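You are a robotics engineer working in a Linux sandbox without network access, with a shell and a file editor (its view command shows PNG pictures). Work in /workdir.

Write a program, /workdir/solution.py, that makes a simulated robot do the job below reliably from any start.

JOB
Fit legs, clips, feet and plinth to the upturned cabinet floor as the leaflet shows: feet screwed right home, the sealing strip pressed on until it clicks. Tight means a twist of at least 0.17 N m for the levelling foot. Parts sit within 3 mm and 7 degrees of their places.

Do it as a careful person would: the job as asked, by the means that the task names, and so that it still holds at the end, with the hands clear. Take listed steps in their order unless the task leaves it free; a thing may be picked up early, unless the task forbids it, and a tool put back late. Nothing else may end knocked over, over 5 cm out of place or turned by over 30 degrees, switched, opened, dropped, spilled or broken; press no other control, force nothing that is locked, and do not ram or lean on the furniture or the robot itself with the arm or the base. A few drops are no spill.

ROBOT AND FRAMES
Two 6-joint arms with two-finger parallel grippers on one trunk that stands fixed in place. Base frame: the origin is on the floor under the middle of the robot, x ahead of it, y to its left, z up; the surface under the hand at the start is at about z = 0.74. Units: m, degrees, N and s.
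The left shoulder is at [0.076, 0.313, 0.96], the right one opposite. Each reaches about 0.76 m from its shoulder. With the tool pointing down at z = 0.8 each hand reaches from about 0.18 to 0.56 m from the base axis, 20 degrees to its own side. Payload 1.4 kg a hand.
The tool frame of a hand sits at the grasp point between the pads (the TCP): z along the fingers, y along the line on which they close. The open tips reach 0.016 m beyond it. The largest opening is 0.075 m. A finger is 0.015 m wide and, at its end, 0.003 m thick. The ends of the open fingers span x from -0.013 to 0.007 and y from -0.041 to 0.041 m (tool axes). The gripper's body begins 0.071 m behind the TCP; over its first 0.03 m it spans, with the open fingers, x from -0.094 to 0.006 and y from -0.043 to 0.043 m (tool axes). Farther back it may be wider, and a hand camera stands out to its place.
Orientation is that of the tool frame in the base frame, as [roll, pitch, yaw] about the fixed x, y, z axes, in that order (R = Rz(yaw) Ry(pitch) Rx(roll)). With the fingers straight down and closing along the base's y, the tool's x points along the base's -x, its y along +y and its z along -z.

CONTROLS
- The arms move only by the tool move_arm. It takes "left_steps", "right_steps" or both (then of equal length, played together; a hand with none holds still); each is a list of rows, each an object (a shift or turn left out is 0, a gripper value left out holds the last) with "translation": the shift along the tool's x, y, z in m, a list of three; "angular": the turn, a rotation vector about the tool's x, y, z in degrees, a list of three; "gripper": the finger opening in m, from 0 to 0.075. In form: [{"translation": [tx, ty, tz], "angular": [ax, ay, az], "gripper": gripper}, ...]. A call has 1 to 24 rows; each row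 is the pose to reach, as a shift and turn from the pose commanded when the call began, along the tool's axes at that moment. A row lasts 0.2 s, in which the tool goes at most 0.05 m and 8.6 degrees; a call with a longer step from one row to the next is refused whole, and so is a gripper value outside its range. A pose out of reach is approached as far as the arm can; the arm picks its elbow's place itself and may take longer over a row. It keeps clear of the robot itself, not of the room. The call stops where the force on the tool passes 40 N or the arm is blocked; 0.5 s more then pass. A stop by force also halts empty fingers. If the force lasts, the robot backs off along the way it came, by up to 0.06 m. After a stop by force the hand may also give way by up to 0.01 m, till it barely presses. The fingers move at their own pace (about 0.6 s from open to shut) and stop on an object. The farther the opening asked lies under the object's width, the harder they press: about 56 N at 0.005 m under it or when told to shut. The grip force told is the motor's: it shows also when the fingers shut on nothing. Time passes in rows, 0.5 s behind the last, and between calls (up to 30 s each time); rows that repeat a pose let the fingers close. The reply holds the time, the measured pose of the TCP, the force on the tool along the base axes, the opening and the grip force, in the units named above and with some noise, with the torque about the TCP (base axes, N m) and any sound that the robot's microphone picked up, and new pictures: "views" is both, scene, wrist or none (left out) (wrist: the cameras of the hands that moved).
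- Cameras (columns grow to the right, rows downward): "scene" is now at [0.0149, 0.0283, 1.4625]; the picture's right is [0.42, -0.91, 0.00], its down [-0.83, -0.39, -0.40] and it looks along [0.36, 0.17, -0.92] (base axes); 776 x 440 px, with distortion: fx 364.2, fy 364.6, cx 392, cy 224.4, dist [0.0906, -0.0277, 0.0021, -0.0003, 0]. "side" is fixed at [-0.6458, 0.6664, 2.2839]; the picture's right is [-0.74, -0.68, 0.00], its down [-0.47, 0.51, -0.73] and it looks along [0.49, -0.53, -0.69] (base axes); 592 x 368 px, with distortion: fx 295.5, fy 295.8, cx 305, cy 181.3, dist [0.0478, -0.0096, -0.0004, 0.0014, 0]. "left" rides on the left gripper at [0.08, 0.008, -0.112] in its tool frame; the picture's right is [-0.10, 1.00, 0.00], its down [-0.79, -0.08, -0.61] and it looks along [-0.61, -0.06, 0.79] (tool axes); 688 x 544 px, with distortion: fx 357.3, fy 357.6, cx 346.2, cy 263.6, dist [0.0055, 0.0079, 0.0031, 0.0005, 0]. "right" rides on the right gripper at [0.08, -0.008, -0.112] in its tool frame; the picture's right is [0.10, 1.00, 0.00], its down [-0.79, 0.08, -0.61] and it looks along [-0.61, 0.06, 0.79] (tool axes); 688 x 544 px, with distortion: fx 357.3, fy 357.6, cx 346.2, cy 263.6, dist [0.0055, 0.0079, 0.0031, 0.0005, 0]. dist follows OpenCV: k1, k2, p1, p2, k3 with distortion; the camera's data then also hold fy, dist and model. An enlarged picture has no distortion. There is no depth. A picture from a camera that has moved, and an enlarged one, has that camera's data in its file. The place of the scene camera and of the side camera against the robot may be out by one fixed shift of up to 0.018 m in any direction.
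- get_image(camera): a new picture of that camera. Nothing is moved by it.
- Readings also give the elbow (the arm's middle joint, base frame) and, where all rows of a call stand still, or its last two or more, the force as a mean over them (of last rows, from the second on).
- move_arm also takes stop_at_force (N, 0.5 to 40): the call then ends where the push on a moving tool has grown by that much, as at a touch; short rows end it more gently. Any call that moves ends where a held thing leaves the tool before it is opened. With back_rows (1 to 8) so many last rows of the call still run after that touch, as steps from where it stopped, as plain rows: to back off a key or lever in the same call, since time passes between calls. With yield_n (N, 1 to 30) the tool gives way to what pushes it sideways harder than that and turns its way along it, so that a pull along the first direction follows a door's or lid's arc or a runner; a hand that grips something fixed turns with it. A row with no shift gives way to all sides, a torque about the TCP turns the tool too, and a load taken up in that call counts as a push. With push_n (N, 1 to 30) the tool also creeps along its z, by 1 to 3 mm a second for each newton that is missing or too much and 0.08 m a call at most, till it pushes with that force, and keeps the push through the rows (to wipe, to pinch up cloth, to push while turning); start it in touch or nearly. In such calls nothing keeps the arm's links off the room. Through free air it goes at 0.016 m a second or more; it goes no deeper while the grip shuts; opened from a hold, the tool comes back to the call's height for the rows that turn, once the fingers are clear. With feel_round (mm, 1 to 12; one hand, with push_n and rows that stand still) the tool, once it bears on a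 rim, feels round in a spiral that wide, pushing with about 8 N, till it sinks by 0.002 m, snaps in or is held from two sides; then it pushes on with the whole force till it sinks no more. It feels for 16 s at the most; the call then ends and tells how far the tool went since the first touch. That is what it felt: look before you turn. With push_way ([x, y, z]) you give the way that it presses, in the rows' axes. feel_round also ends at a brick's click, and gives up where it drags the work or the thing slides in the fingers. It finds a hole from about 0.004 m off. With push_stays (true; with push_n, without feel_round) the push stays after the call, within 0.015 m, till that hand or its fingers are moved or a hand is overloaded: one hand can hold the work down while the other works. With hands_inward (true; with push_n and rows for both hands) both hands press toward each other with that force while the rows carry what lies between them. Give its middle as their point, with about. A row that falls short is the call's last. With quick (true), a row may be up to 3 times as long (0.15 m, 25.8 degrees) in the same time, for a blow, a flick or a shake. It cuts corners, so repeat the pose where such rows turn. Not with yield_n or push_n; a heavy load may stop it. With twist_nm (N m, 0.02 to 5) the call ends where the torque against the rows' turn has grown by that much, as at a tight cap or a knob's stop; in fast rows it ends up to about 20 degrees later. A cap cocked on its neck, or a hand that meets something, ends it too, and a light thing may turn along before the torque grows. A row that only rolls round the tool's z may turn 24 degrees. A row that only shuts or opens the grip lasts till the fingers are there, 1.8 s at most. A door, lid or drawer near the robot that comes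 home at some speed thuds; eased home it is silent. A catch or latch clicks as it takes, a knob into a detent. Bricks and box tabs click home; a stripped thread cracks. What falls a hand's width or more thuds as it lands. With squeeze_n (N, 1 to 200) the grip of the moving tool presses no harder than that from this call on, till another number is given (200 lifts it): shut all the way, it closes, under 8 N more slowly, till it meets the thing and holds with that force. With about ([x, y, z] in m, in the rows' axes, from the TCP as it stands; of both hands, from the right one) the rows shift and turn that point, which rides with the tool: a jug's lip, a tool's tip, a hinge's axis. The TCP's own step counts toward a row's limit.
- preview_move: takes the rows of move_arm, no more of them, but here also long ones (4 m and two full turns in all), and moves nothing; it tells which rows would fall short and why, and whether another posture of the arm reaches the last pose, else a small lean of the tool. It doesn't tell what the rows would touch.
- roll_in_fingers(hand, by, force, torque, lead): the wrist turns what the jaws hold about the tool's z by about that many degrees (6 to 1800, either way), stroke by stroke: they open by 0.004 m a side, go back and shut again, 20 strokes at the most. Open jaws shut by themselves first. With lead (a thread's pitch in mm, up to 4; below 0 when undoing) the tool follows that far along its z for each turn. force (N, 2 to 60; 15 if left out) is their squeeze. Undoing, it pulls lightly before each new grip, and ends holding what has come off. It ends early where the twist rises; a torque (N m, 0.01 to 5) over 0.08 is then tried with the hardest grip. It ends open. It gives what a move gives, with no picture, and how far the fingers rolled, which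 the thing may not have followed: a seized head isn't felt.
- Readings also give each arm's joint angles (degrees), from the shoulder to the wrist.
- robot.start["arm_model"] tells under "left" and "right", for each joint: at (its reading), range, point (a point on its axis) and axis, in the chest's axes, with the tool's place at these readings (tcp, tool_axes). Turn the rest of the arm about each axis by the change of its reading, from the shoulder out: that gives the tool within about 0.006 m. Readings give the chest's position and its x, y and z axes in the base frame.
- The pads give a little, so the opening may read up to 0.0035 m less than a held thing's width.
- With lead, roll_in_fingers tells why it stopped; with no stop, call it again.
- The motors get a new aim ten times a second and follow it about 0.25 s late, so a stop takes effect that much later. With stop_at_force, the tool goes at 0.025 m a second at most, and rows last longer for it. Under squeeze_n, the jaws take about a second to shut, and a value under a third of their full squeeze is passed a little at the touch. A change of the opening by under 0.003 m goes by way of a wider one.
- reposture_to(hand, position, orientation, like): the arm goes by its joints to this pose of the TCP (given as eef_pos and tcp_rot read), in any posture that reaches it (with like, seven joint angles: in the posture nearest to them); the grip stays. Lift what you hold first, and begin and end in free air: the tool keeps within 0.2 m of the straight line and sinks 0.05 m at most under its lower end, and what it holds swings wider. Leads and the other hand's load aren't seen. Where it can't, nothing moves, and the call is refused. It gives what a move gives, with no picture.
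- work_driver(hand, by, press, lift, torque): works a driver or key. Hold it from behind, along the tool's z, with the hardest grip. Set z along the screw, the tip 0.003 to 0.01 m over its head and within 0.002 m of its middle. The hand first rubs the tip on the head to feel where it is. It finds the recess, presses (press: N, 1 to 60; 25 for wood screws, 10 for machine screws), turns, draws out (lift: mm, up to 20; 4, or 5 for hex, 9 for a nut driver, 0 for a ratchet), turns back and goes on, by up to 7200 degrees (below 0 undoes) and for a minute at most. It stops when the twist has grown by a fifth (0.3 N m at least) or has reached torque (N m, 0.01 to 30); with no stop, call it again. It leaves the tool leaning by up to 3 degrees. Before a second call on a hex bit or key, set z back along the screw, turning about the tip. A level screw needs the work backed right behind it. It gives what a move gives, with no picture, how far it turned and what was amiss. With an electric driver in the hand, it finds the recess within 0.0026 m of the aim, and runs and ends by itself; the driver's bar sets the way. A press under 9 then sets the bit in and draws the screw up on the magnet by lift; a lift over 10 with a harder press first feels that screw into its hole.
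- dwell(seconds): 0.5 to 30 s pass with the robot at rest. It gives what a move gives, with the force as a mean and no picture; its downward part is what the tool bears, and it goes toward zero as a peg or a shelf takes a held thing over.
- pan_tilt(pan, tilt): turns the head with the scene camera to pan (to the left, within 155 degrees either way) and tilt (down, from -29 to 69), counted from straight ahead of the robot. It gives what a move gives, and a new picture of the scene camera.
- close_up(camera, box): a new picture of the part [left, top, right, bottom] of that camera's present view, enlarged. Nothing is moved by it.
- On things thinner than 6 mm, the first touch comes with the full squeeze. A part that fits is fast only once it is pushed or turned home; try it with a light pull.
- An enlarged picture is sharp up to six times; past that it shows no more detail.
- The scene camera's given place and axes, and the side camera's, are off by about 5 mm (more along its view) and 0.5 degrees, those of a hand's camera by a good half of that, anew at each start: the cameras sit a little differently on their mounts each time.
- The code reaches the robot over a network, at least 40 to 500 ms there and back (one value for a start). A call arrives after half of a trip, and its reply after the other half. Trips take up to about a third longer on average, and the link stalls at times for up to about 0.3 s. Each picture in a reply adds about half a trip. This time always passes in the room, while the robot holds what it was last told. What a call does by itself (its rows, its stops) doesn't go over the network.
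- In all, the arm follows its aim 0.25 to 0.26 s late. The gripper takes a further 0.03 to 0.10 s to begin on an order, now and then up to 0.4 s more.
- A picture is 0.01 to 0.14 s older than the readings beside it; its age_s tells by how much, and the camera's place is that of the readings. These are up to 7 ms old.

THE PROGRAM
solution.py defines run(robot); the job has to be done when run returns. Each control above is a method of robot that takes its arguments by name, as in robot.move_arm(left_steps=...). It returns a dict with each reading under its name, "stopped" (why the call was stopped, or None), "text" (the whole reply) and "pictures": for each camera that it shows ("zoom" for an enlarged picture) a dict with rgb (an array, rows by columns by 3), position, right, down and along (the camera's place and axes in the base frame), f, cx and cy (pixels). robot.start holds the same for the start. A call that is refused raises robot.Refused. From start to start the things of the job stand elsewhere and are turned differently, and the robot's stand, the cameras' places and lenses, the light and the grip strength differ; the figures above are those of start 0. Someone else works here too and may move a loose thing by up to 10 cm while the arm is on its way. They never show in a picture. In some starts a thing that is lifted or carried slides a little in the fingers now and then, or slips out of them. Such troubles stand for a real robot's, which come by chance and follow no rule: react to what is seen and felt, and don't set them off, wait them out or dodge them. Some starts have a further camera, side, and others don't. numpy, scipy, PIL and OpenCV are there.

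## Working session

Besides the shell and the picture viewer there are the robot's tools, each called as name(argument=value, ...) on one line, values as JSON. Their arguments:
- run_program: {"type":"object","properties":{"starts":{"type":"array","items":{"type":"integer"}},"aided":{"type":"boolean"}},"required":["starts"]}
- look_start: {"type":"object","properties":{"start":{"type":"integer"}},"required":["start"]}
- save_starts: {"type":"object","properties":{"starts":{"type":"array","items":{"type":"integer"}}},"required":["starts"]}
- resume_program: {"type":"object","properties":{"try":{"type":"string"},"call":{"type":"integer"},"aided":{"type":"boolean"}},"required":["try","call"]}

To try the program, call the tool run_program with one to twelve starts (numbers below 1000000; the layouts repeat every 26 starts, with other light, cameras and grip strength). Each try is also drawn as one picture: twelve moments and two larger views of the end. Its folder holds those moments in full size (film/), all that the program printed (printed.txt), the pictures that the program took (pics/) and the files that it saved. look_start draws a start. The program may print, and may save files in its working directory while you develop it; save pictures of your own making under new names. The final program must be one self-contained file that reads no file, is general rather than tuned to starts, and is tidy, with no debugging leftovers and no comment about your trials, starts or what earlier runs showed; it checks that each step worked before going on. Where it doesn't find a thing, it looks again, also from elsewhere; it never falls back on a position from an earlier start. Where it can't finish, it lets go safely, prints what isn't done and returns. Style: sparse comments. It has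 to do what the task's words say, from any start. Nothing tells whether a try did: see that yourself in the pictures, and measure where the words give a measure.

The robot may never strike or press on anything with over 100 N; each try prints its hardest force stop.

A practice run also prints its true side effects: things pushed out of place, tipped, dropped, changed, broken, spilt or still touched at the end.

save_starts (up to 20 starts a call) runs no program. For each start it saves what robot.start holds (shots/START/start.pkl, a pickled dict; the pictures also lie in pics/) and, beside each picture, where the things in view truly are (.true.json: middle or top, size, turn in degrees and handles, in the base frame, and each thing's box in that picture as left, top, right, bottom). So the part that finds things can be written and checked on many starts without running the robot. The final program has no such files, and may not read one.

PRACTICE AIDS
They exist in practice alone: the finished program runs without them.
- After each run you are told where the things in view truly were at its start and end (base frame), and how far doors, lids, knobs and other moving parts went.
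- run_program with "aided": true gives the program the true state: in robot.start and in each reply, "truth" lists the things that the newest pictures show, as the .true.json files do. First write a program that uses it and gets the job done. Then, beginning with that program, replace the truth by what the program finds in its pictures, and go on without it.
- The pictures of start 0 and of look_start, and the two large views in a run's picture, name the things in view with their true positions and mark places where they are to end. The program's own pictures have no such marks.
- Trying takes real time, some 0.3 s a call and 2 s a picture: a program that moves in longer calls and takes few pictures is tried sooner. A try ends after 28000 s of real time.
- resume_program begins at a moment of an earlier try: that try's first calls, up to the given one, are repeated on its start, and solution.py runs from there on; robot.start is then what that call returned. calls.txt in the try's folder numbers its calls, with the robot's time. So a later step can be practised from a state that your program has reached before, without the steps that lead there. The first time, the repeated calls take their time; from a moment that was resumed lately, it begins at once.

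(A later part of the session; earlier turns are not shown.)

```bash
cd /workdir && ls && wc -l src/*.py exp/*.py && cat src/geo.py src/shape.py
```

```text
build.sh
exp
out
pics
runs
shots
solution.py
src
start0
tools
   257 src/arm.py
    59 src/find.py
   114 src/geo.py
   110 src/parts.py
   202 src/plan.py
   171 src/shape.py
   234 src/vision.py
   134 exp/base0.py
    10 exp/cal1.py
    38 exp/cal2.py
    39 exp/dev.py
    17 exp/e1.py
    24 exp/e2.py
    47 exp/e3.py
    32 exp/e4.py
    24 exp/e5.py
   111 exp/e6.py
    31 exp/e7.py
   138 exp/e8.py
    34 exp/e9.py
    24 exp/ek1.py
     6 exp/fd0.py
    18 exp/fd1.py
    48 exp/fing.py
    65 exp/kin0.py
    24 exp/lib.py
     9 exp/off.py
    22 exp/replay.py
    41 exp/sh1.py
   103 exp/shapes0.py
    14 exp/t1.py
     7 exp/t2.py
    20 exp/t3.py
    12 exp/t4.py
     5 exp/t5.py
     5 exp/t6.py
    11 exp/t7.py
     6 exp/t8.py
    19 exp/t9.py
    51 exp/util0.py
  2336 total
import itertools
import math

import cv2
import numpy as np
from scipy.spatial import ConvexHull
from scipy.spatial.transform import Rotation

cv2.setNumThreads(1)

MM = 0.001
UP = np.array([0.0, 0.0, 1.0])


# ---------------------------------------------------------------- geometry

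def unit(v):
    v = np.asarray(v, float)
    return v / (np.linalg.norm(v, axis=-1, keepdims=True) + 1e-12)


def rot(vector):
    return cv2.Rodrigues(np.array(vector, float))[0]


def rot_vector(R):
    return Rotation.from_matrix(R).as_rotvec()


def rx(degrees):
    return rot([math.radians(degrees), 0, 0])


def ry(degrees):
    return rot([0, math.radians(degrees), 0])


def rz(degrees):
    return rot([0, 0, math.radians(degrees)])


def pose(R=None, p=(0, 0, 0)):
    T = np.eye(4)
    if R is not None:
        T[:3, :3] = R
    T[:3, 3] = p
    return T


def at(x=0.0, y=0.0, z=0.0):
    return pose(None, (x * MM, y * MM, z * MM))


def inv(T):
    return pose(T[:3, :3].T, -T[:3, :3].T @ T[:3, 3])


def apply(T, points):
    return np.asarray(points) @ T[:3, :3].T + T[:3, 3]


def carried(poses, points):
    return points @ np.swapaxes(poses[..., :3, :3], -1, -2) + poses[..., None, :3, 3]


def shifted(T, shift):
    return pose(T[:3, :3], T[:3, 3] + shift)


def twist(A, B):
    """Turn and shift from pose A to pose B, in A's axes."""
    D = inv(A) @ B
    return np.concatenate([rot_vector(D[:3, :3]), D[:3, 3]])


def twisted(T, step):
    return T @ pose(rot(step[:3]), step[3:])


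def gap(A, B):
    """Distance (m) and angle (degrees) between two poses."""
    step = twist(A, B)
    return float(np.linalg.norm(step[3:])), math.degrees(np.linalg.norm(step[:3]))


def blend(A, B, share):
    return twisted(A, share * twist(A, B))


def angle(a, b):
    return math.degrees(math.acos(np.clip(unit(a) @ unit(b), -1, 1)))


def heading(v):
    return math.degrees(math.atan2(v[1], v[0]))


def align(a, b):
    """The least turn that takes direction a to direction b."""
    return rot(unit(np.cross(a, b)) * math.radians(angle(a, b)))


def weights(turn, shift):
    """Information matrix for spreads in degrees and mm, one or three of each."""
    spread = np.concatenate([np.radians(np.broadcast_to(turn, 3)), np.broadcast_to(shift, 3) * MM])
    return np.diag(spread ** -2.0)



def spreads(turn, shift, T=np.eye(4)):
    """Covariance, in the axes of pose T, of a turn and a shift with these spreads along the outer axes."""
    R = T[:3, :3].T
    carry = np.block([[R, np.zeros((3, 3))], [R @ np.cross(np.eye(3), T[:3, 3]).T, R]])
    return carry @ np.linalg.inv(weights(turn, shift)) @ carry.T

# ---------------------------------------------------------------- shapes

FACES = 18
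BLACK, WHITE, BLUE, WOOD, BROWN, ORANGE, GREY, PALE, STEEL, ROBOT, TABLE, UNKNOWN = range(12)


class Shape:
    """Convex solids, given in mm, and the edges by which they are found in pictures."""

    def __init__(self, spacing=4.0):
        self.spacing = spacing
        self.solids, self.lines, self.barrels = [], [], []

    def solid(self, material, corners):
        self.solids.append((material, np.asarray(corners, float) * MM))

    def line(self, a, b):
        a, b = np.asarray(a, float), np.asarray(b, float)
        count = int(np.clip(np.linalg.norm(b - a) / self.spacing + 0.37, 1, 30))
        for share in (np.arange(count) + 0.75) / (count + 0.5):
            self.lines.append(np.concatenate([(a + share * (b - a)) * MM, unit(b - a)]))

    def outline(self, x, y, z):
        corners = np.array(list(itertools.product(x, y, z)), float)
        for i, j in itertools.combinations(range(8), 2):
            if i ^ j in (1, 2, 4):
                self.line(corners[i], corners[j])

    def block(self, material, x, y, z):
        self.solid(material, list(itertools.product(x, y, z)))

    def box(self, material, x, y, z):
        self.block(material, x, y, z)
        self.outline(x, y, z)

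    def square(self, material, side, z, cx=0.0, cy=0.0):
        self.box(material, (cx - side / 2, cx + side / 2), (cy - side / 2, cy + side / 2), z)

    def chamfer(self, material, sides, z):
        rings = [[(x * side / 2, y * side / 2, h) for x, y in ((-1, -1), (1, -1), (1, 1), (-1, 1))]
                 for side, h in zip(sides, z)]
        self.solid(material, rings[0] + rings[1])
        for i in range(4):
            self.line(rings[1][i - 1], rings[1][i])

    def collar(self, material, outer, inner, z, cx=0.0, cy=0.0):
        a, b = outer / 2, inner / 2
        for s in (-1, 1):
            self.block(material, (cx + s * b, cx + s * a), (cy - a, cy + a), z)
            self.block(material, (cx - b, cx + b), (cy + s * b, cy + s * a), z)
        for h in (a, b):
            self.outline((cx - h, cx + h), (cy - h, cy + h), z)

    def circle(self, diameter, z):
        count = int(diameter * math.pi / self.spacing + 0.37)
        for t in np.arange(count) * 2 * math.pi / count:
            c, s = math.cos(t), math.sin(t)
            self.lines.append(np.array([c * diameter / 2 * MM, s * diameter / 2 * MM, z * MM, -s, c, 0]))

    def cylinder(self, material, diameter, z):
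        r = diameter / 2 * 1.01
        self.solid(material, [(r * math.cos(t), r * math.sin(t), h)
                              for t in np.arange(16) * math.pi / 8 for h in z])
        for h in z:
            self.circle(diameter, h)
        count = max(1, int((z[1] - z[0]) / self.spacing * 1.5))
        for share in (np.arange(count) + 0.5) / count:
            self.barrels += [(side * diameter / 2 * MM, (z[0] + share * (z[1] - z[0])) * MM) for side in (-1, 1)]

    def done(self):
        self.planes = np.zeros((len(self.solids), FACES, 4))
        self.planes[:, :, 3] = -1.0
        for planes, (_, corners) in zip(self.planes, self.solids):
            faces = ConvexHull(corners).equations
            faces = faces[np.unique(faces.round(5) + 0.0, axis=0, return_index=True)[1]]
            planes[:len(faces)] = faces
        self.materials = np.array([material for material, _ in self.solids])
        self.centres = np.array([(c.min(0) + c.max(0)) / 2 for _, c in self.solids])
        self.radii = np.array([np.linalg.norm(np.ptp(c, axis=0)) / 2 for _, c in self.solids])
        self.corners = np.concatenate([c for _, c in self.solids])
        self.middle = (self.corners.min(0) + self.corners.max(0)) / 2
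        self.radius = np.linalg.norm(self.corners - self.middle, axis=1).max()
        self.lines = np.array(self.lines).reshape(-1, 6)
        self.barrels = np.array(self.barrels).reshape(-1, 2)
        return self

    def edges(self, eye):
        """Points and directions of the edges, with the contours seen from the eye."""
        if not len(self.barrels):
            return self.lines
        r, z = self.barrels.T
        t = math.atan2(eye[1], eye[0]) + np.sign(r) * np.arccos(np.minimum(abs(r) / (math.hypot(*eye[:2]) + 1e-9), 1))
        contour = np.stack([abs(r) * np.cos(t), abs(r) * np.sin(t), z, 0 * z, 0 * z, 0 * z + 1], 1)
        return np.concatenate([self.lines, contour])


class Frame:
    """A pose that rides on its parent; a fit pulls it toward its prior by its weight."""

    def __init__(self, local, parent=None, shape=None, name=''):
        self.local, self.parent, self.shape, self.name = local, parent, shape, name
        self.spread = spreads(10, 20)
        self.expect()

    @property
    def pose(self):
        return self.local if self.parent is None else self.parent.pose @ self.local

    @property
    def middle(self):
        return apply(self.pose, self.shape.middle)

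    def put(self, T, parent=None):
        self.parent = parent
        self.local = T if parent is None else inv(parent.pose) @ T

    def expect(self, spread=None):
        self.spread = self.spread if spread is None else spread
        self.prior, self.weight = self.local, np.linalg.inv(self.spread)

    def doubt(self, turn, shift):
        self.spread = self.spread + spreads(turn, shift)

    def rides(self, other):
        return self is other or (self.parent is not None and self.parent.rides(other))


class Solids:
    """The solids of some bodies as they stand now, for rays and distances."""

    def __init__(self, bodies):
        planes, centres = [], []
        for body in bodies:
            T = body.pose
            planes.append(body.shape.planes @ inv(T))
            centres.append(apply(T, body.shape.centres))
        self.planes, self.centres = np.concatenate(planes), np.concatenate(centres)
        self.radii = np.concatenate([b.shape.radii for b in bodies])
        self.materials = np.concatenate([b.shape.materials for b in bodies] + [[UNKNOWN]])
        self.owner = np.concatenate([[i] * len(b.shape.radii) for i, b in enumerate(bodies)] + [[-1]])

    def cast(self, eye, rays):
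        """Distance, solid and face normal where each unit ray first hits."""
        toward = self.centres - eye
        reach = np.sqrt(np.maximum((toward ** 2).sum(1) - self.radii ** 2, 0))
        ray, solid = np.nonzero(rays @ toward.T >= np.where(reach > 0, reach, -9))
        height = (self.planes[:, :, :3] @ eye + self.planes[:, :, 3])[solid]
        slope = (self.planes[solid, :, :3] @ rays[ray][:, :, None])[:, :, 0] + 1e-12
        t = -height / slope
        enter = np.where(slope < 0, t, -np.inf)
        face, first = enter.argmax(1), enter.max(1)
        hit = np.flatnonzero((first < np.where(slope > 0, t, np.inf).min(1)) & (first > 0))
        hit = hit[np.argsort(-first[hit])]
        depth, which, normal = np.full(len(rays), 9.0), np.full(len(rays), -1), np.zeros((len(rays), 3))
        depth[ray[hit]], which[ray[hit]] = first[hit], solid[hit]
        normal[ray[hit]] = self.planes[solid[hit], face[hit], :3]
        return depth, which, normal

    def distance(self, points, limit):
        """A lower bound of each point's distance from the solids, capped at limit."""
        out = np.full(len(points), limit)
        low, high = points.min(0), points.max(0)
        near = np.linalg.norm(np.clip(self.centres, low, high) - self.centres, axis=1) < self.radii + limit
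        for planes, centre, radius in zip(self.planes[near], self.centres[near], self.radii[near]):
            some = np.flatnonzero(((points - centre) ** 2).sum(1) < (radius + limit) ** 2)
            if len(some):
                planes = planes[planes[:, :3].any(1)]
                out[some] = np.minimum(out[some], (planes[:, :3] @ points[some].T + planes[:, 3:]).max(0))
        return out
```

```bash
cd /workdir && cat src/vision.py src/parts.py src/find.py
```

```text
# ---------------------------------------------------------------- fitting shapes to pictures

# Log brightness, red against green and blue against green of each material, under white light.
TONES = np.array([
    [-1.45, 0.00, 0.00], [0.00, 0.00, 0.00], [-0.80, -0.20, 0.25], [-0.45, 0.25, -0.48],
    [-1.00, 0.42, -0.42], [-0.80, 0.70, -0.75], [-0.55, 0.00, 0.02], [-0.25, 0.00, 0.02],
    [-0.75, 0.00, 0.02], [-1.40, 0.00, 0.00], [-0.80, -0.20, 0.20], [-0.70, 0.00, 0.00]])
EMPHASIS, SHADE = np.array([1.0, 2.0, 2.0]), np.array([0.6, 0, 0])
DICE = np.random.default_rng(0)


def tones(rgb):
    log = np.log(np.maximum(rgb, 0) + np.float32(14))
    r, g, b = log[..., 0], log[..., 1], log[..., 2]
    return np.stack([(r + g + b) / 3, r - g, b - g], -1)


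def camera_pose(picture):
    u, _, v = np.linalg.svd(np.stack([picture['right'], picture['down'], picture['along']], 1))
    return pose(u @ v, picture['position'])


class View:
    """An undistorted picture taken by the camera whose pose is the given frame."""

    def __init__(self, picture, frame):
        self.frame = frame
        self.f = np.array([picture['f'], picture.get('fy', picture['f'])], float)
        self.c = np.array([picture['cx'], picture['cy']], float) - 0.5
        self.rgb = np.ascontiguousarray(picture['rgb'])
        self.size = np.array(self.rgb.shape[1::-1])
        if 'dist' in picture:
            K = np.array([[self.f[0], 0, self.c[0]], [0, self.f[1], self.c[1]], [0, 0, 1]])
            grid = cv2.initUndistortRectifyMap(K, np.array(picture['dist'], float), None, K,
                                               tuple(self.size), cv2.CV_32FC1)
            self.rgb = cv2.remap(self.rgb, *grid, cv2.INTER_CUBIC, borderMode=cv2.BORDER_REPLICATE)
        self.smooth = cv2.GaussianBlur(self.rgb.astype(np.float32), (0, 0), 0.6)
        self.tones = {}

    def tone(self, blur):
        if blur not in self.tones:
            self.tones[blur] = cv2.GaussianBlur(tones(self.smooth) * EMPHASIS.astype(np.float32), (0, 0), 0.6 * blur)
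        return self.tones[blur]

    def project(self, points):
        q = apply(inv(self.frame.pose), points)
        return q[..., :2] / np.maximum(q[..., 2:], 0.01) * self.f + self.c, q[..., 2]

    def rays(self, pixels):
        q = (np.asarray(pixels, float) - self.c) / self.f
        return unit(np.concatenate([q, np.ones_like(q[..., :1])], -1) @ self.frame.pose[:3, :3].T)

    def ground(self, pixels, z):
        eye, rays = self.frame.pose[:3, 3], self.rays(pixels)
        return eye + rays * (z - eye[2]) / np.minimum(rays[..., 2:], -1e-3)

    def inside(self, pixels, margin=3):
        return ((pixels > margin) & (pixels < self.size - 1 - margin)).all(-1)

    def sees(self, body):
        q = apply(inv(self.frame.pose), body.middle)
        return (abs(q[:2] - (self.size / 2 - self.c) / self.f * q[2])
                < self.size / 2 / self.f * q[2] + 1.6 * body.shape.radius).all()


def lookup(image, pixels):
    flat = pixels.reshape(len(pixels), -1, 2).astype(np.float32)
    out = cv2.remap(image, flat, None, cv2.INTER_LINEAR, borderMode=cv2.BORDER_REPLICATE)
    return out.reshape(pixels.shape[:-1] + image.shape[2:])


def agreement(seen, change):
    """How well a change of tone seen across an edge bears out the expected one, from 0 to 1."""
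    size = np.sqrt(np.einsum('...i,...i', change, change)) + 1e-6
    along = np.einsum('...i,...i', seen, change) / size
    cosine = along / (np.sqrt(np.einsum('...i,...i', seen, seen)) + 1e-6)
    return np.clip(along / np.minimum(0.45 * size, 0.5), 0, 1) * np.clip(cosine / 0.6, 0, 1)


class Edges:
    """The edge points of a body that a view should show, and the change of tone across each."""

    def __init__(self, view, body, bodies, solids, most=260):
        self.view, self.body = view, body
        T, eye = body.pose, view.frame.pose[:3, 3]
        lines = body.shape.edges(apply(inv(T), eye))
        points = apply(T, lines[:, :3])
        pixels, depth = view.project(points)
        along = view.project(points + MM * lines[:, 3:] @ T[:3, :3].T)[0] - pixels
        keep = np.flatnonzero(view.inside(pixels) & (depth > 0.04)
                              & (np.linalg.norm(along, axis=1) > 0.25 * MM * view.f[0] / np.maximum(depth, 0.01)))
        keep = keep[np.linspace(0, len(keep) - 1, min(len(keep), 3 * most)).astype(int)]
        normal = unit(along[keep] @ np.array([[0.0, 1], [-1, 0]]))
        span = np.maximum(1.0, 0.45 * MM * view.f[0] / depth[keep])[:, None]
        rays = view.rays(np.concatenate([pixels[keep] - span * normal, pixels[keep] + span * normal]))
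        far, solid, face = (a.reshape(2, len(keep), *a.shape[1:]) for a in solids.cast(eye, rays))
        hits = eye + rays.reshape(2, -1, 3) * far[..., None]
        own = ((solids.owner[solid] == bodies.index(body))
               & (abs(((hits - points[keep]) * face).sum(-1)) < 0.6 * MM)
               & (np.linalg.norm(hits - points[keep], axis=-1) < 0.012))
        behind = far > np.linalg.norm(points[keep] - eye, axis=1) - 0.002
        material = solids.materials[solid]
        tone = TONES[material] + SHADE * (np.maximum(face[..., 2:], 0) - 1)
        change = (tone[1] - tone[0]) * EMPHASIS
        strong = (np.linalg.norm(change, axis=1) > 0.35) & (material != UNKNOWN).all(0) & (material[0] != material[1])
        crease = ((face[0] * face[1]).sum(1) < 0.8) | (abs(far[0] - far[1]) > 0.02)
        good = np.flatnonzero(own.any(0) & (own | behind).all(0) & (strong | crease))
        good = good[np.linspace(0, len(good) - 1, min(len(good), most)).astype(int)]
        self.local, self.normal = lines[keep[good], :3], normal[good]
        self.change, self.strong, self.materials = change[good], strong[good], material[:, good]
        self.found, self.trust = pixels[keep[good]], np.zeros(len(good))

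    def pixels(self):
        return self.view.project(apply(self.body.pose, self.local))[0]

    def match(self, radius):
        """Finds the picture's edge near each point, within radius pixels."""
        if not len(self.local):
            return
        steps = np.arange(-math.ceil(radius) - 3, math.ceil(radius) + 4.0)
        middle = self.pixels()
        track = middle[:, None] + steps[None, :, None] * self.normal[:, None]
        side = 1.2 * (self.normal @ np.array([[0.0, 1], [-1, 0]]))[:, None]
        profile = sum(lookup(self.view.smooth, track + k * side) for k in (-1, 0, 1)) / 3
        slope = np.linalg.norm(profile[:, 4:-2] - profile[:, 2:-4], axis=-1)
        before = np.linalg.norm(profile[:, 3:-3] - profile[:, 1:-5], axis=-1)
        after = np.linalg.norm(profile[:, 5:-1] - profile[:, 3:-3], axis=-1)
        tone = tones(profile) * EMPHASIS.astype(np.float32)
        seen = tone[:, 5:-1] - tone[:, 1:-5]
        plain = 0.5 * np.clip((np.linalg.norm(seen, axis=-1) - 0.06) / 0.2, 0, 1)
        alike = (self.materials[0] == self.materials[1])[:, None]
        plain = np.where(alike & (np.linalg.norm(seen[..., 1:], axis=-1) > 0.25 + 0.5 * abs(seen[..., 0])), 0, plain)
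        score = np.where(self.strong[:, None], agreement(seen, self.change[:, None]), plain)
        score = score * ((slope >= before) & (slope > after) & (slope > 4)) * self.view.inside(track[:, 3:-3], 2)
        best = (score * np.exp(-0.7 * (steps[3:-3] / radius) ** 2)).argmax(1)
        pick = np.arange(len(best)), best
        fine = 0.5 * (before[pick] - after[pick]) / (before[pick] + after[pick] - 2 * slope[pick] - 1e-6)
        self.found = middle + (steps[3:-3][best] + np.clip(fine, -0.5, 0.5))[:, None] * self.normal
        self.trust = score[pick]

    def misses(self):
        return ((self.found - self.pixels()) * self.normal).sum(1)

    def rows(self, free):
        """How each point moves across its edge with the free frames."""
        C = self.view.frame.pose
        points = apply(self.body.pose, self.local)
        q = apply(inv(C), points)
        n = self.normal * self.view.f / q[:, 2:]
        pull = np.concatenate([n, -(n * q[:, :2]).sum(1, keepdims=True) / q[:, 2:]], 1) @ C[:3, :3].T
        J = np.zeros((len(points), 6 * len(free)))
        for i, frame in enumerate(free):
            sign = int(self.body.rides(frame)) - int(self.view.frame.rides(frame))
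            if sign:
                T = frame.pose
                J[:, 6 * i:6 * i + 3] = sign * np.cross(points - T[:3, 3], pull) @ T[:3, :3]
                J[:, 6 * i + 3:6 * i + 6] = sign * pull @ T[:3, :3]
        return J


def trace(views, targets, bodies, most=260):
    solids = Solids(bodies)
    traced = [Edges(view, body, bodies, solids, most) for view in views for body in targets if view.sees(body)]
    return [edges for edges in traced if len(edges.local)]


def fit(views, targets, bodies, free, radii=(8, 4, 2.5, 2), most=260):
    """Moves the free frames till the targets' edges lie on those of the pictures."""
    for radius in radii:
        traced = trace(views, targets, bodies, most)
        for edges in traced:
            edges.match(radius)
        for width in (0.6, 0.4, 0.3):
            H, b = np.zeros((6 * len(free),) * 2), np.zeros(6 * len(free))
            for edges in traced:
                miss, J = edges.misses(), edges.rows(free)
                w = edges.trust / (1 + (miss / (width * radius)) ** 2) ** 2 / max(1.0, 0.4 * radius) ** 2
                H += J.T @ (J * w[:, None])
                b += J.T @ (w * miss)
            for i, frame in enumerate(free):
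                own = slice(6 * i, 6 * i + 6)
                H[own, own] += frame.weight
                b[own] += frame.weight @ twist(frame.local, frame.prior)
            for frame, step in zip(free, np.linalg.solve(H, b).reshape(-1, 6)):
                frame.local = twisted(frame.local, step)
    spread = np.linalg.inv(H)
    for i, frame in enumerate(free):
        frame.spread = spread[6 * i:6 * i + 6, 6 * i:6 * i + 6]
    return traced


def support(traced, body=None, within=1.3):
    """The share of the clear edge points that the pictures bear out, and their number."""
    hits = [(edges.trust * (abs(edges.misses()) < within))[edges.strong] > 0.3
            for edges in traced if body is None or edges.body is body]
    hits = np.concatenate(hits) if hits else np.zeros(0)
    return hits.sum() / max(len(hits), 1), len(hits)


def poses_of(twists):
    T = np.tile(np.eye(4), (len(twists), 1, 1))
    T[:, :3, :3], T[:, :3, 3] = Rotation.from_rotvec(twists[:, :3]).as_matrix(), twists[:, 3:]
    return T


def search(view, traced, frame, spread, count=500):
    """Moves a body, or the camera, to the pose within this spread that the picture bears out best."""
    parts = [(apply(e.body.pose, e.local[e.strong]), e.normal[e.strong], e.change[e.strong]) for e in traced]
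    if sum(len(part[0]) for part in parts) < 8:
        return
    points, normal, change = (np.concatenate(part) for part in zip(*parts))
    some = np.linspace(0, len(points) - 1, min(len(points), 130)).astype(int)
    points, normal, change = points[some], normal[some], change[some].astype(np.float32)
    beside = points + view.project(points)[1][:, None] / view.f[0] * (normal @ view.frame.pose[:3, :2].T)
    local = apply(inv(frame.pose), np.concatenate([points, beside])).astype(np.float32)
    seen_from, root = inv(view.frame.pose) @ frame.pose, np.linalg.cholesky(spread)
    best, width, blur = np.zeros((1, 6)), 1.0, 9
    while blur > 1:
        draws = best[np.arange(count) % len(best)] + width * DICE.normal(size=(count, 6))
        draws[:len(best)] = best
        q = carried((seen_from @ poses_of(draws @ root.T)).astype(np.float32), local)
        spots, across = np.split(q[..., :2] / np.maximum(q[..., 2:], 0.01) * view.f.astype(np.float32)
                                 + view.c.astype(np.float32), 2, 1)
        if width == 1:
            scatter = np.median(spots.std(0).max(-1))
        blur = 2 ** int(np.clip(np.log2(width * scatter / 2.5 + 1e-6), 0, 3))
        across = (across - spots) * (0.5 + blur)
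        seen = lookup(view.tone(blur), spots + across) - lookup(view.tone(blur), spots - across)
        score = (agreement(seen, change) * view.inside(spots)).mean(1) - 0.004 * (draws ** 2).sum(1)
        best = draws[np.argsort(-score)[:count // 25]]
        blur, width = 9 if width * scatter > 2.5 else 1, width * 0.5
    step = poses_of(best[:1] @ root.T)[0]
    frame.local = frame.local @ (inv(step) if frame is view.frame else step)


# ---------------------------------------------------------------- the things (sizes in mm)

TABLE_Z = 0.74
SOCKETS = [(x, y) for y in (-80, 80) for x in (-105, 105)]
LEG_SEAT, CLIP_SEAT, FOOT_SEAT, LEG_TOP = 21.0, 20.3, 79.3, 94.0
PLINTH_SEAT, STRIP_SEAT = at(0, -114.2, 18), at(0, -8, 89)


def floor_shape():
    s = Shape(6)
    s.box(WHITE, (-150, 150), (-134.7, 135), (0, 18))
    s.block(BLUE, (-150, 150), (-135, -134.7), (0, 17.95))
    arrow = [(-22, -55), (22, -55), (0, -95)]
    s.solid(BLUE, [(x, y, z) for x, y in arrow for z in (17, 18.2)])
    for i in range(3):
        s.line((*arrow[i - 1], 18.2), (*arrow[i], 18.2))
    for x, y in SOCKETS:
        s.square(BLACK, 62, (18, 21), x, y)
        s.collar(BLACK, 35.5, 23, (21, 38), x, y)
    return s.done()


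def board_shape(side):
    s = Shape(6)
    s.box(WOOD, (-125, 125), (-165, 165), (0, 12))
    for y in (20, 115):
        s.collar(WOOD, 44, 24, (12, 31), 85 * side, y)
    if side > 0:
        for x, y in itertools.product((-105.5, -78.5), (-67, 53)):
            s.box(WOOD, (x, x + 8), (y, y + 14), (12, 32))
    return s.done()


def leg_shape():
    s = Shape(3)
    s.chamfer(BLACK, (22.1, 18), (3, 0))
    s.square(BLACK, 22.1, (3, 17))
    s.square(BLACK, 36, (17, CLIP_SEAT))
    s.square(BLACK, 30, (CLIP_SEAT, 43.5))
    s.chamfer(BLACK, (30, 26), (43.5, 46.6))
    s.cylinder(BLACK, 27.8, (46.6, 81.5))
    s.cylinder(BLACK, 21.7, (81.5, LEG_TOP))
    return s.done()


def clip_shape():
    s = Shape(2.5)
    s.collar(ORANGE, 40, 31.7, (0, 20))
    s.box(ORANGE, (-3, 3), (-27.2, -20), (1.8, 18.4))
    s.box(ORANGE, (-9.1, 9.1), (-31.3, -27.2), (1.8, 18.4))
    return s.done()


def foot_shape():
    s = Shape(3)
    s.cylinder(GREY, 36.1, (0, 18.7))
    s.cylinder(GREY, 49, (18.7, 29))
    s.cylinder(GREY, 41.7, (29, 31))
    return s.done()


def plinth_shape():
    s = Shape(5)
    s.box(BROWN, (-150, 150), (-16, 0), (0, 100))
    for x in (-105, 105):
        s.box(STEEL, (x - 24, x + 24), (0, 2), (13.5, 60.3))
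        for k in (-1, 1):
            s.box(STEEL, (x + k * 10.5, x + k * 14.6), (2, 7.8), (13.5, 60.3))
            s.box(STEEL, (x + k * 4.45, x + k * 14.6), (7.8, 11.7), (13.5, 60.3))
    return s.done()


def strip_shape():
    s = Shape(6)
    s.block(PALE, (-150, 150), (-11.3, 11.3), (11, 14))
    for k in (-1, 1):
        s.block(PALE, (-150, 150), (k * 8.8, k * 11.3), (0, 11))
    s.outline((-150, 150), (-11.3, 11.3), (0, 14))
    s.outline((-150, 150), (-8.8, 8.8), (0, 11))
    return s.done()


FINGER = [(14.7, -5.9, 6.0, 2.9), (-15, -27.6, 8.0, 6.6), (-55, -52.5, 12, 18.7), (-69, -65, 6, 28)]


def finger_shape(side):
    s = Shape(4)
    cuts = [[(a, 0, z), (b, 0, z), (b, side * thick, z), (0.7 * a + 0.3 * b, side * thick, z)]
            for z, a, b, thick in FINGER]
    for near, far in zip(cuts, cuts[1:]):
        s.solid(ROBOT, near + far)
    for near, far in zip(cuts, cuts[1:3]):
        for i in range(3):
            s.line(near[i], far[i])
    s.line(cuts[0][0], cuts[0][1])
    return s.done()


def block_shape(material, *blocks):
    s = Shape()
    for block in blocks:
        s.block(material, *block)
    return s.done()


FLOOR, LEG, CLIP, FOOT, PLINTH, STRIP = (floor_shape(), leg_shape(), clip_shape(), foot_shape(),
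                                         plinth_shape(), strip_shape())
HAND = block_shape(ROBOT, ((-94, 8), (-62, 62), (-110, -67)), ((-76, -12), (-32, 32), (-200, -110)))


# ---------------------------------------------------------------- finding things

PLAN_CELL, PLAN_CORNER, PLAN_SIZE = 0.004, np.array([0.0, -0.8]), (260, 450)


def mosaic(whole, tiles, frame):
    """One sharp view made of enlarged parts of a picture."""
    f = np.median([tile['f'] for tile in tiles])
    low = np.min([-np.array([t['cx'], t['cy']]) / t['f'] for t in tiles], 0)
    high = np.max([(np.array(t['rgb'].shape[1::-1]) - [t['cx'], t['cy']]) / t['f'] for t in tiles], 0)
    size, centre = ((high - low) * f).astype(int), -low * f

    def warped(view, image):
        k = view.f / f
        return cv2.warpAffine(image, np.column_stack([np.diag(k), view.c - k * (centre - 0.5)]), tuple(size),
                              flags=cv2.INTER_LINEAR | cv2.WARP_INVERSE_MAP)

    coarse = warped(whole, whole.rgb)
    rgb = coarse.copy()
    for tile in (View(tile, frame) for tile in tiles):
        sharp, inside = warped(tile, tile.rgb), warped(tile, np.full(tile.rgb.shape[:2], 255, np.uint8)) == 255
        plain = inside & (coarse.max(-1) < 235) & (coarse.max(-1) > 30)
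        gain = coarse[plain].mean(0) / sharp[plain].mean(0) if plain.any() else 1
        rgb[inside] = np.where(sharp[inside] > 250, 255, np.minimum(sharp[inside] * gain, 255))
    return View({'rgb': rgb, 'f': f, 'cx': centre[0], 'cy': centre[1]}, frame)


def plan_view(view, z):
    """The tones of a picture, laid out as seen from above on the plane at this height."""
    cells = np.stack(np.meshgrid(*map(np.arange, PLAN_SIZE), indexing='ij'), -1)
    pixels = view.project(np.concatenate([PLAN_CORNER + PLAN_CELL * cells, np.full(PLAN_SIZE + (1,), z)], -1))[0]
    return lookup(view.tone(2), pixels)


def match_plan(plan, shape, turns):
    """The pose on the table at which a flat shape looks most like the plan view, and how like."""
    half = int(shape.radius / PLAN_CELL) + 4
    cells = np.stack(np.meshgrid(*[np.arange(-half, half + 1)] * 2, indexing='ij'), -1).reshape(-1, 2)
    solids = Solids([Frame(np.eye(4), None, shape)])
    hit = solids.cast(5 * UP, unit(np.column_stack([cells * PLAN_CELL, np.full(len(cells), -5.0)])))[1]
    hit = hit.reshape(2 * half + 1, -1)
    drawn = (TONES[np.where(hit < 0, TABLE, solids.materials[hit])] * EMPHASIS).astype(np.float32)
    mask = cv2.dilate((hit >= 0).astype(np.uint8), np.ones((7, 7)))
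    best = (-1, 0, 0, 0)
    for turn in turns:
        M = cv2.getRotationMatrix2D((half, half), turn, 1)
        score = cv2.matchTemplate(plan, cv2.warpAffine(drawn, M, mask.shape), cv2.TM_CCOEFF_NORMED,
                                  mask=cv2.warpAffine(mask, M, mask.shape, flags=cv2.INTER_NEAREST))
        _, top, _, (j, i) = cv2.minMaxLoc(np.where(abs(score) <= 1, score, 0))
        best = max(best, (top, turn, i, j))
    top, turn, i, j = best
    return pose(rz(turn), [*(PLAN_CORNER + PLAN_CELL * np.array([i + half, j + half])), TABLE_Z]), top


def level(turn, shift):
    """The spread of a thing that lies flat on the table."""
    return spreads((0.01, 0.01, turn), (shift, shift, 0.01))
```

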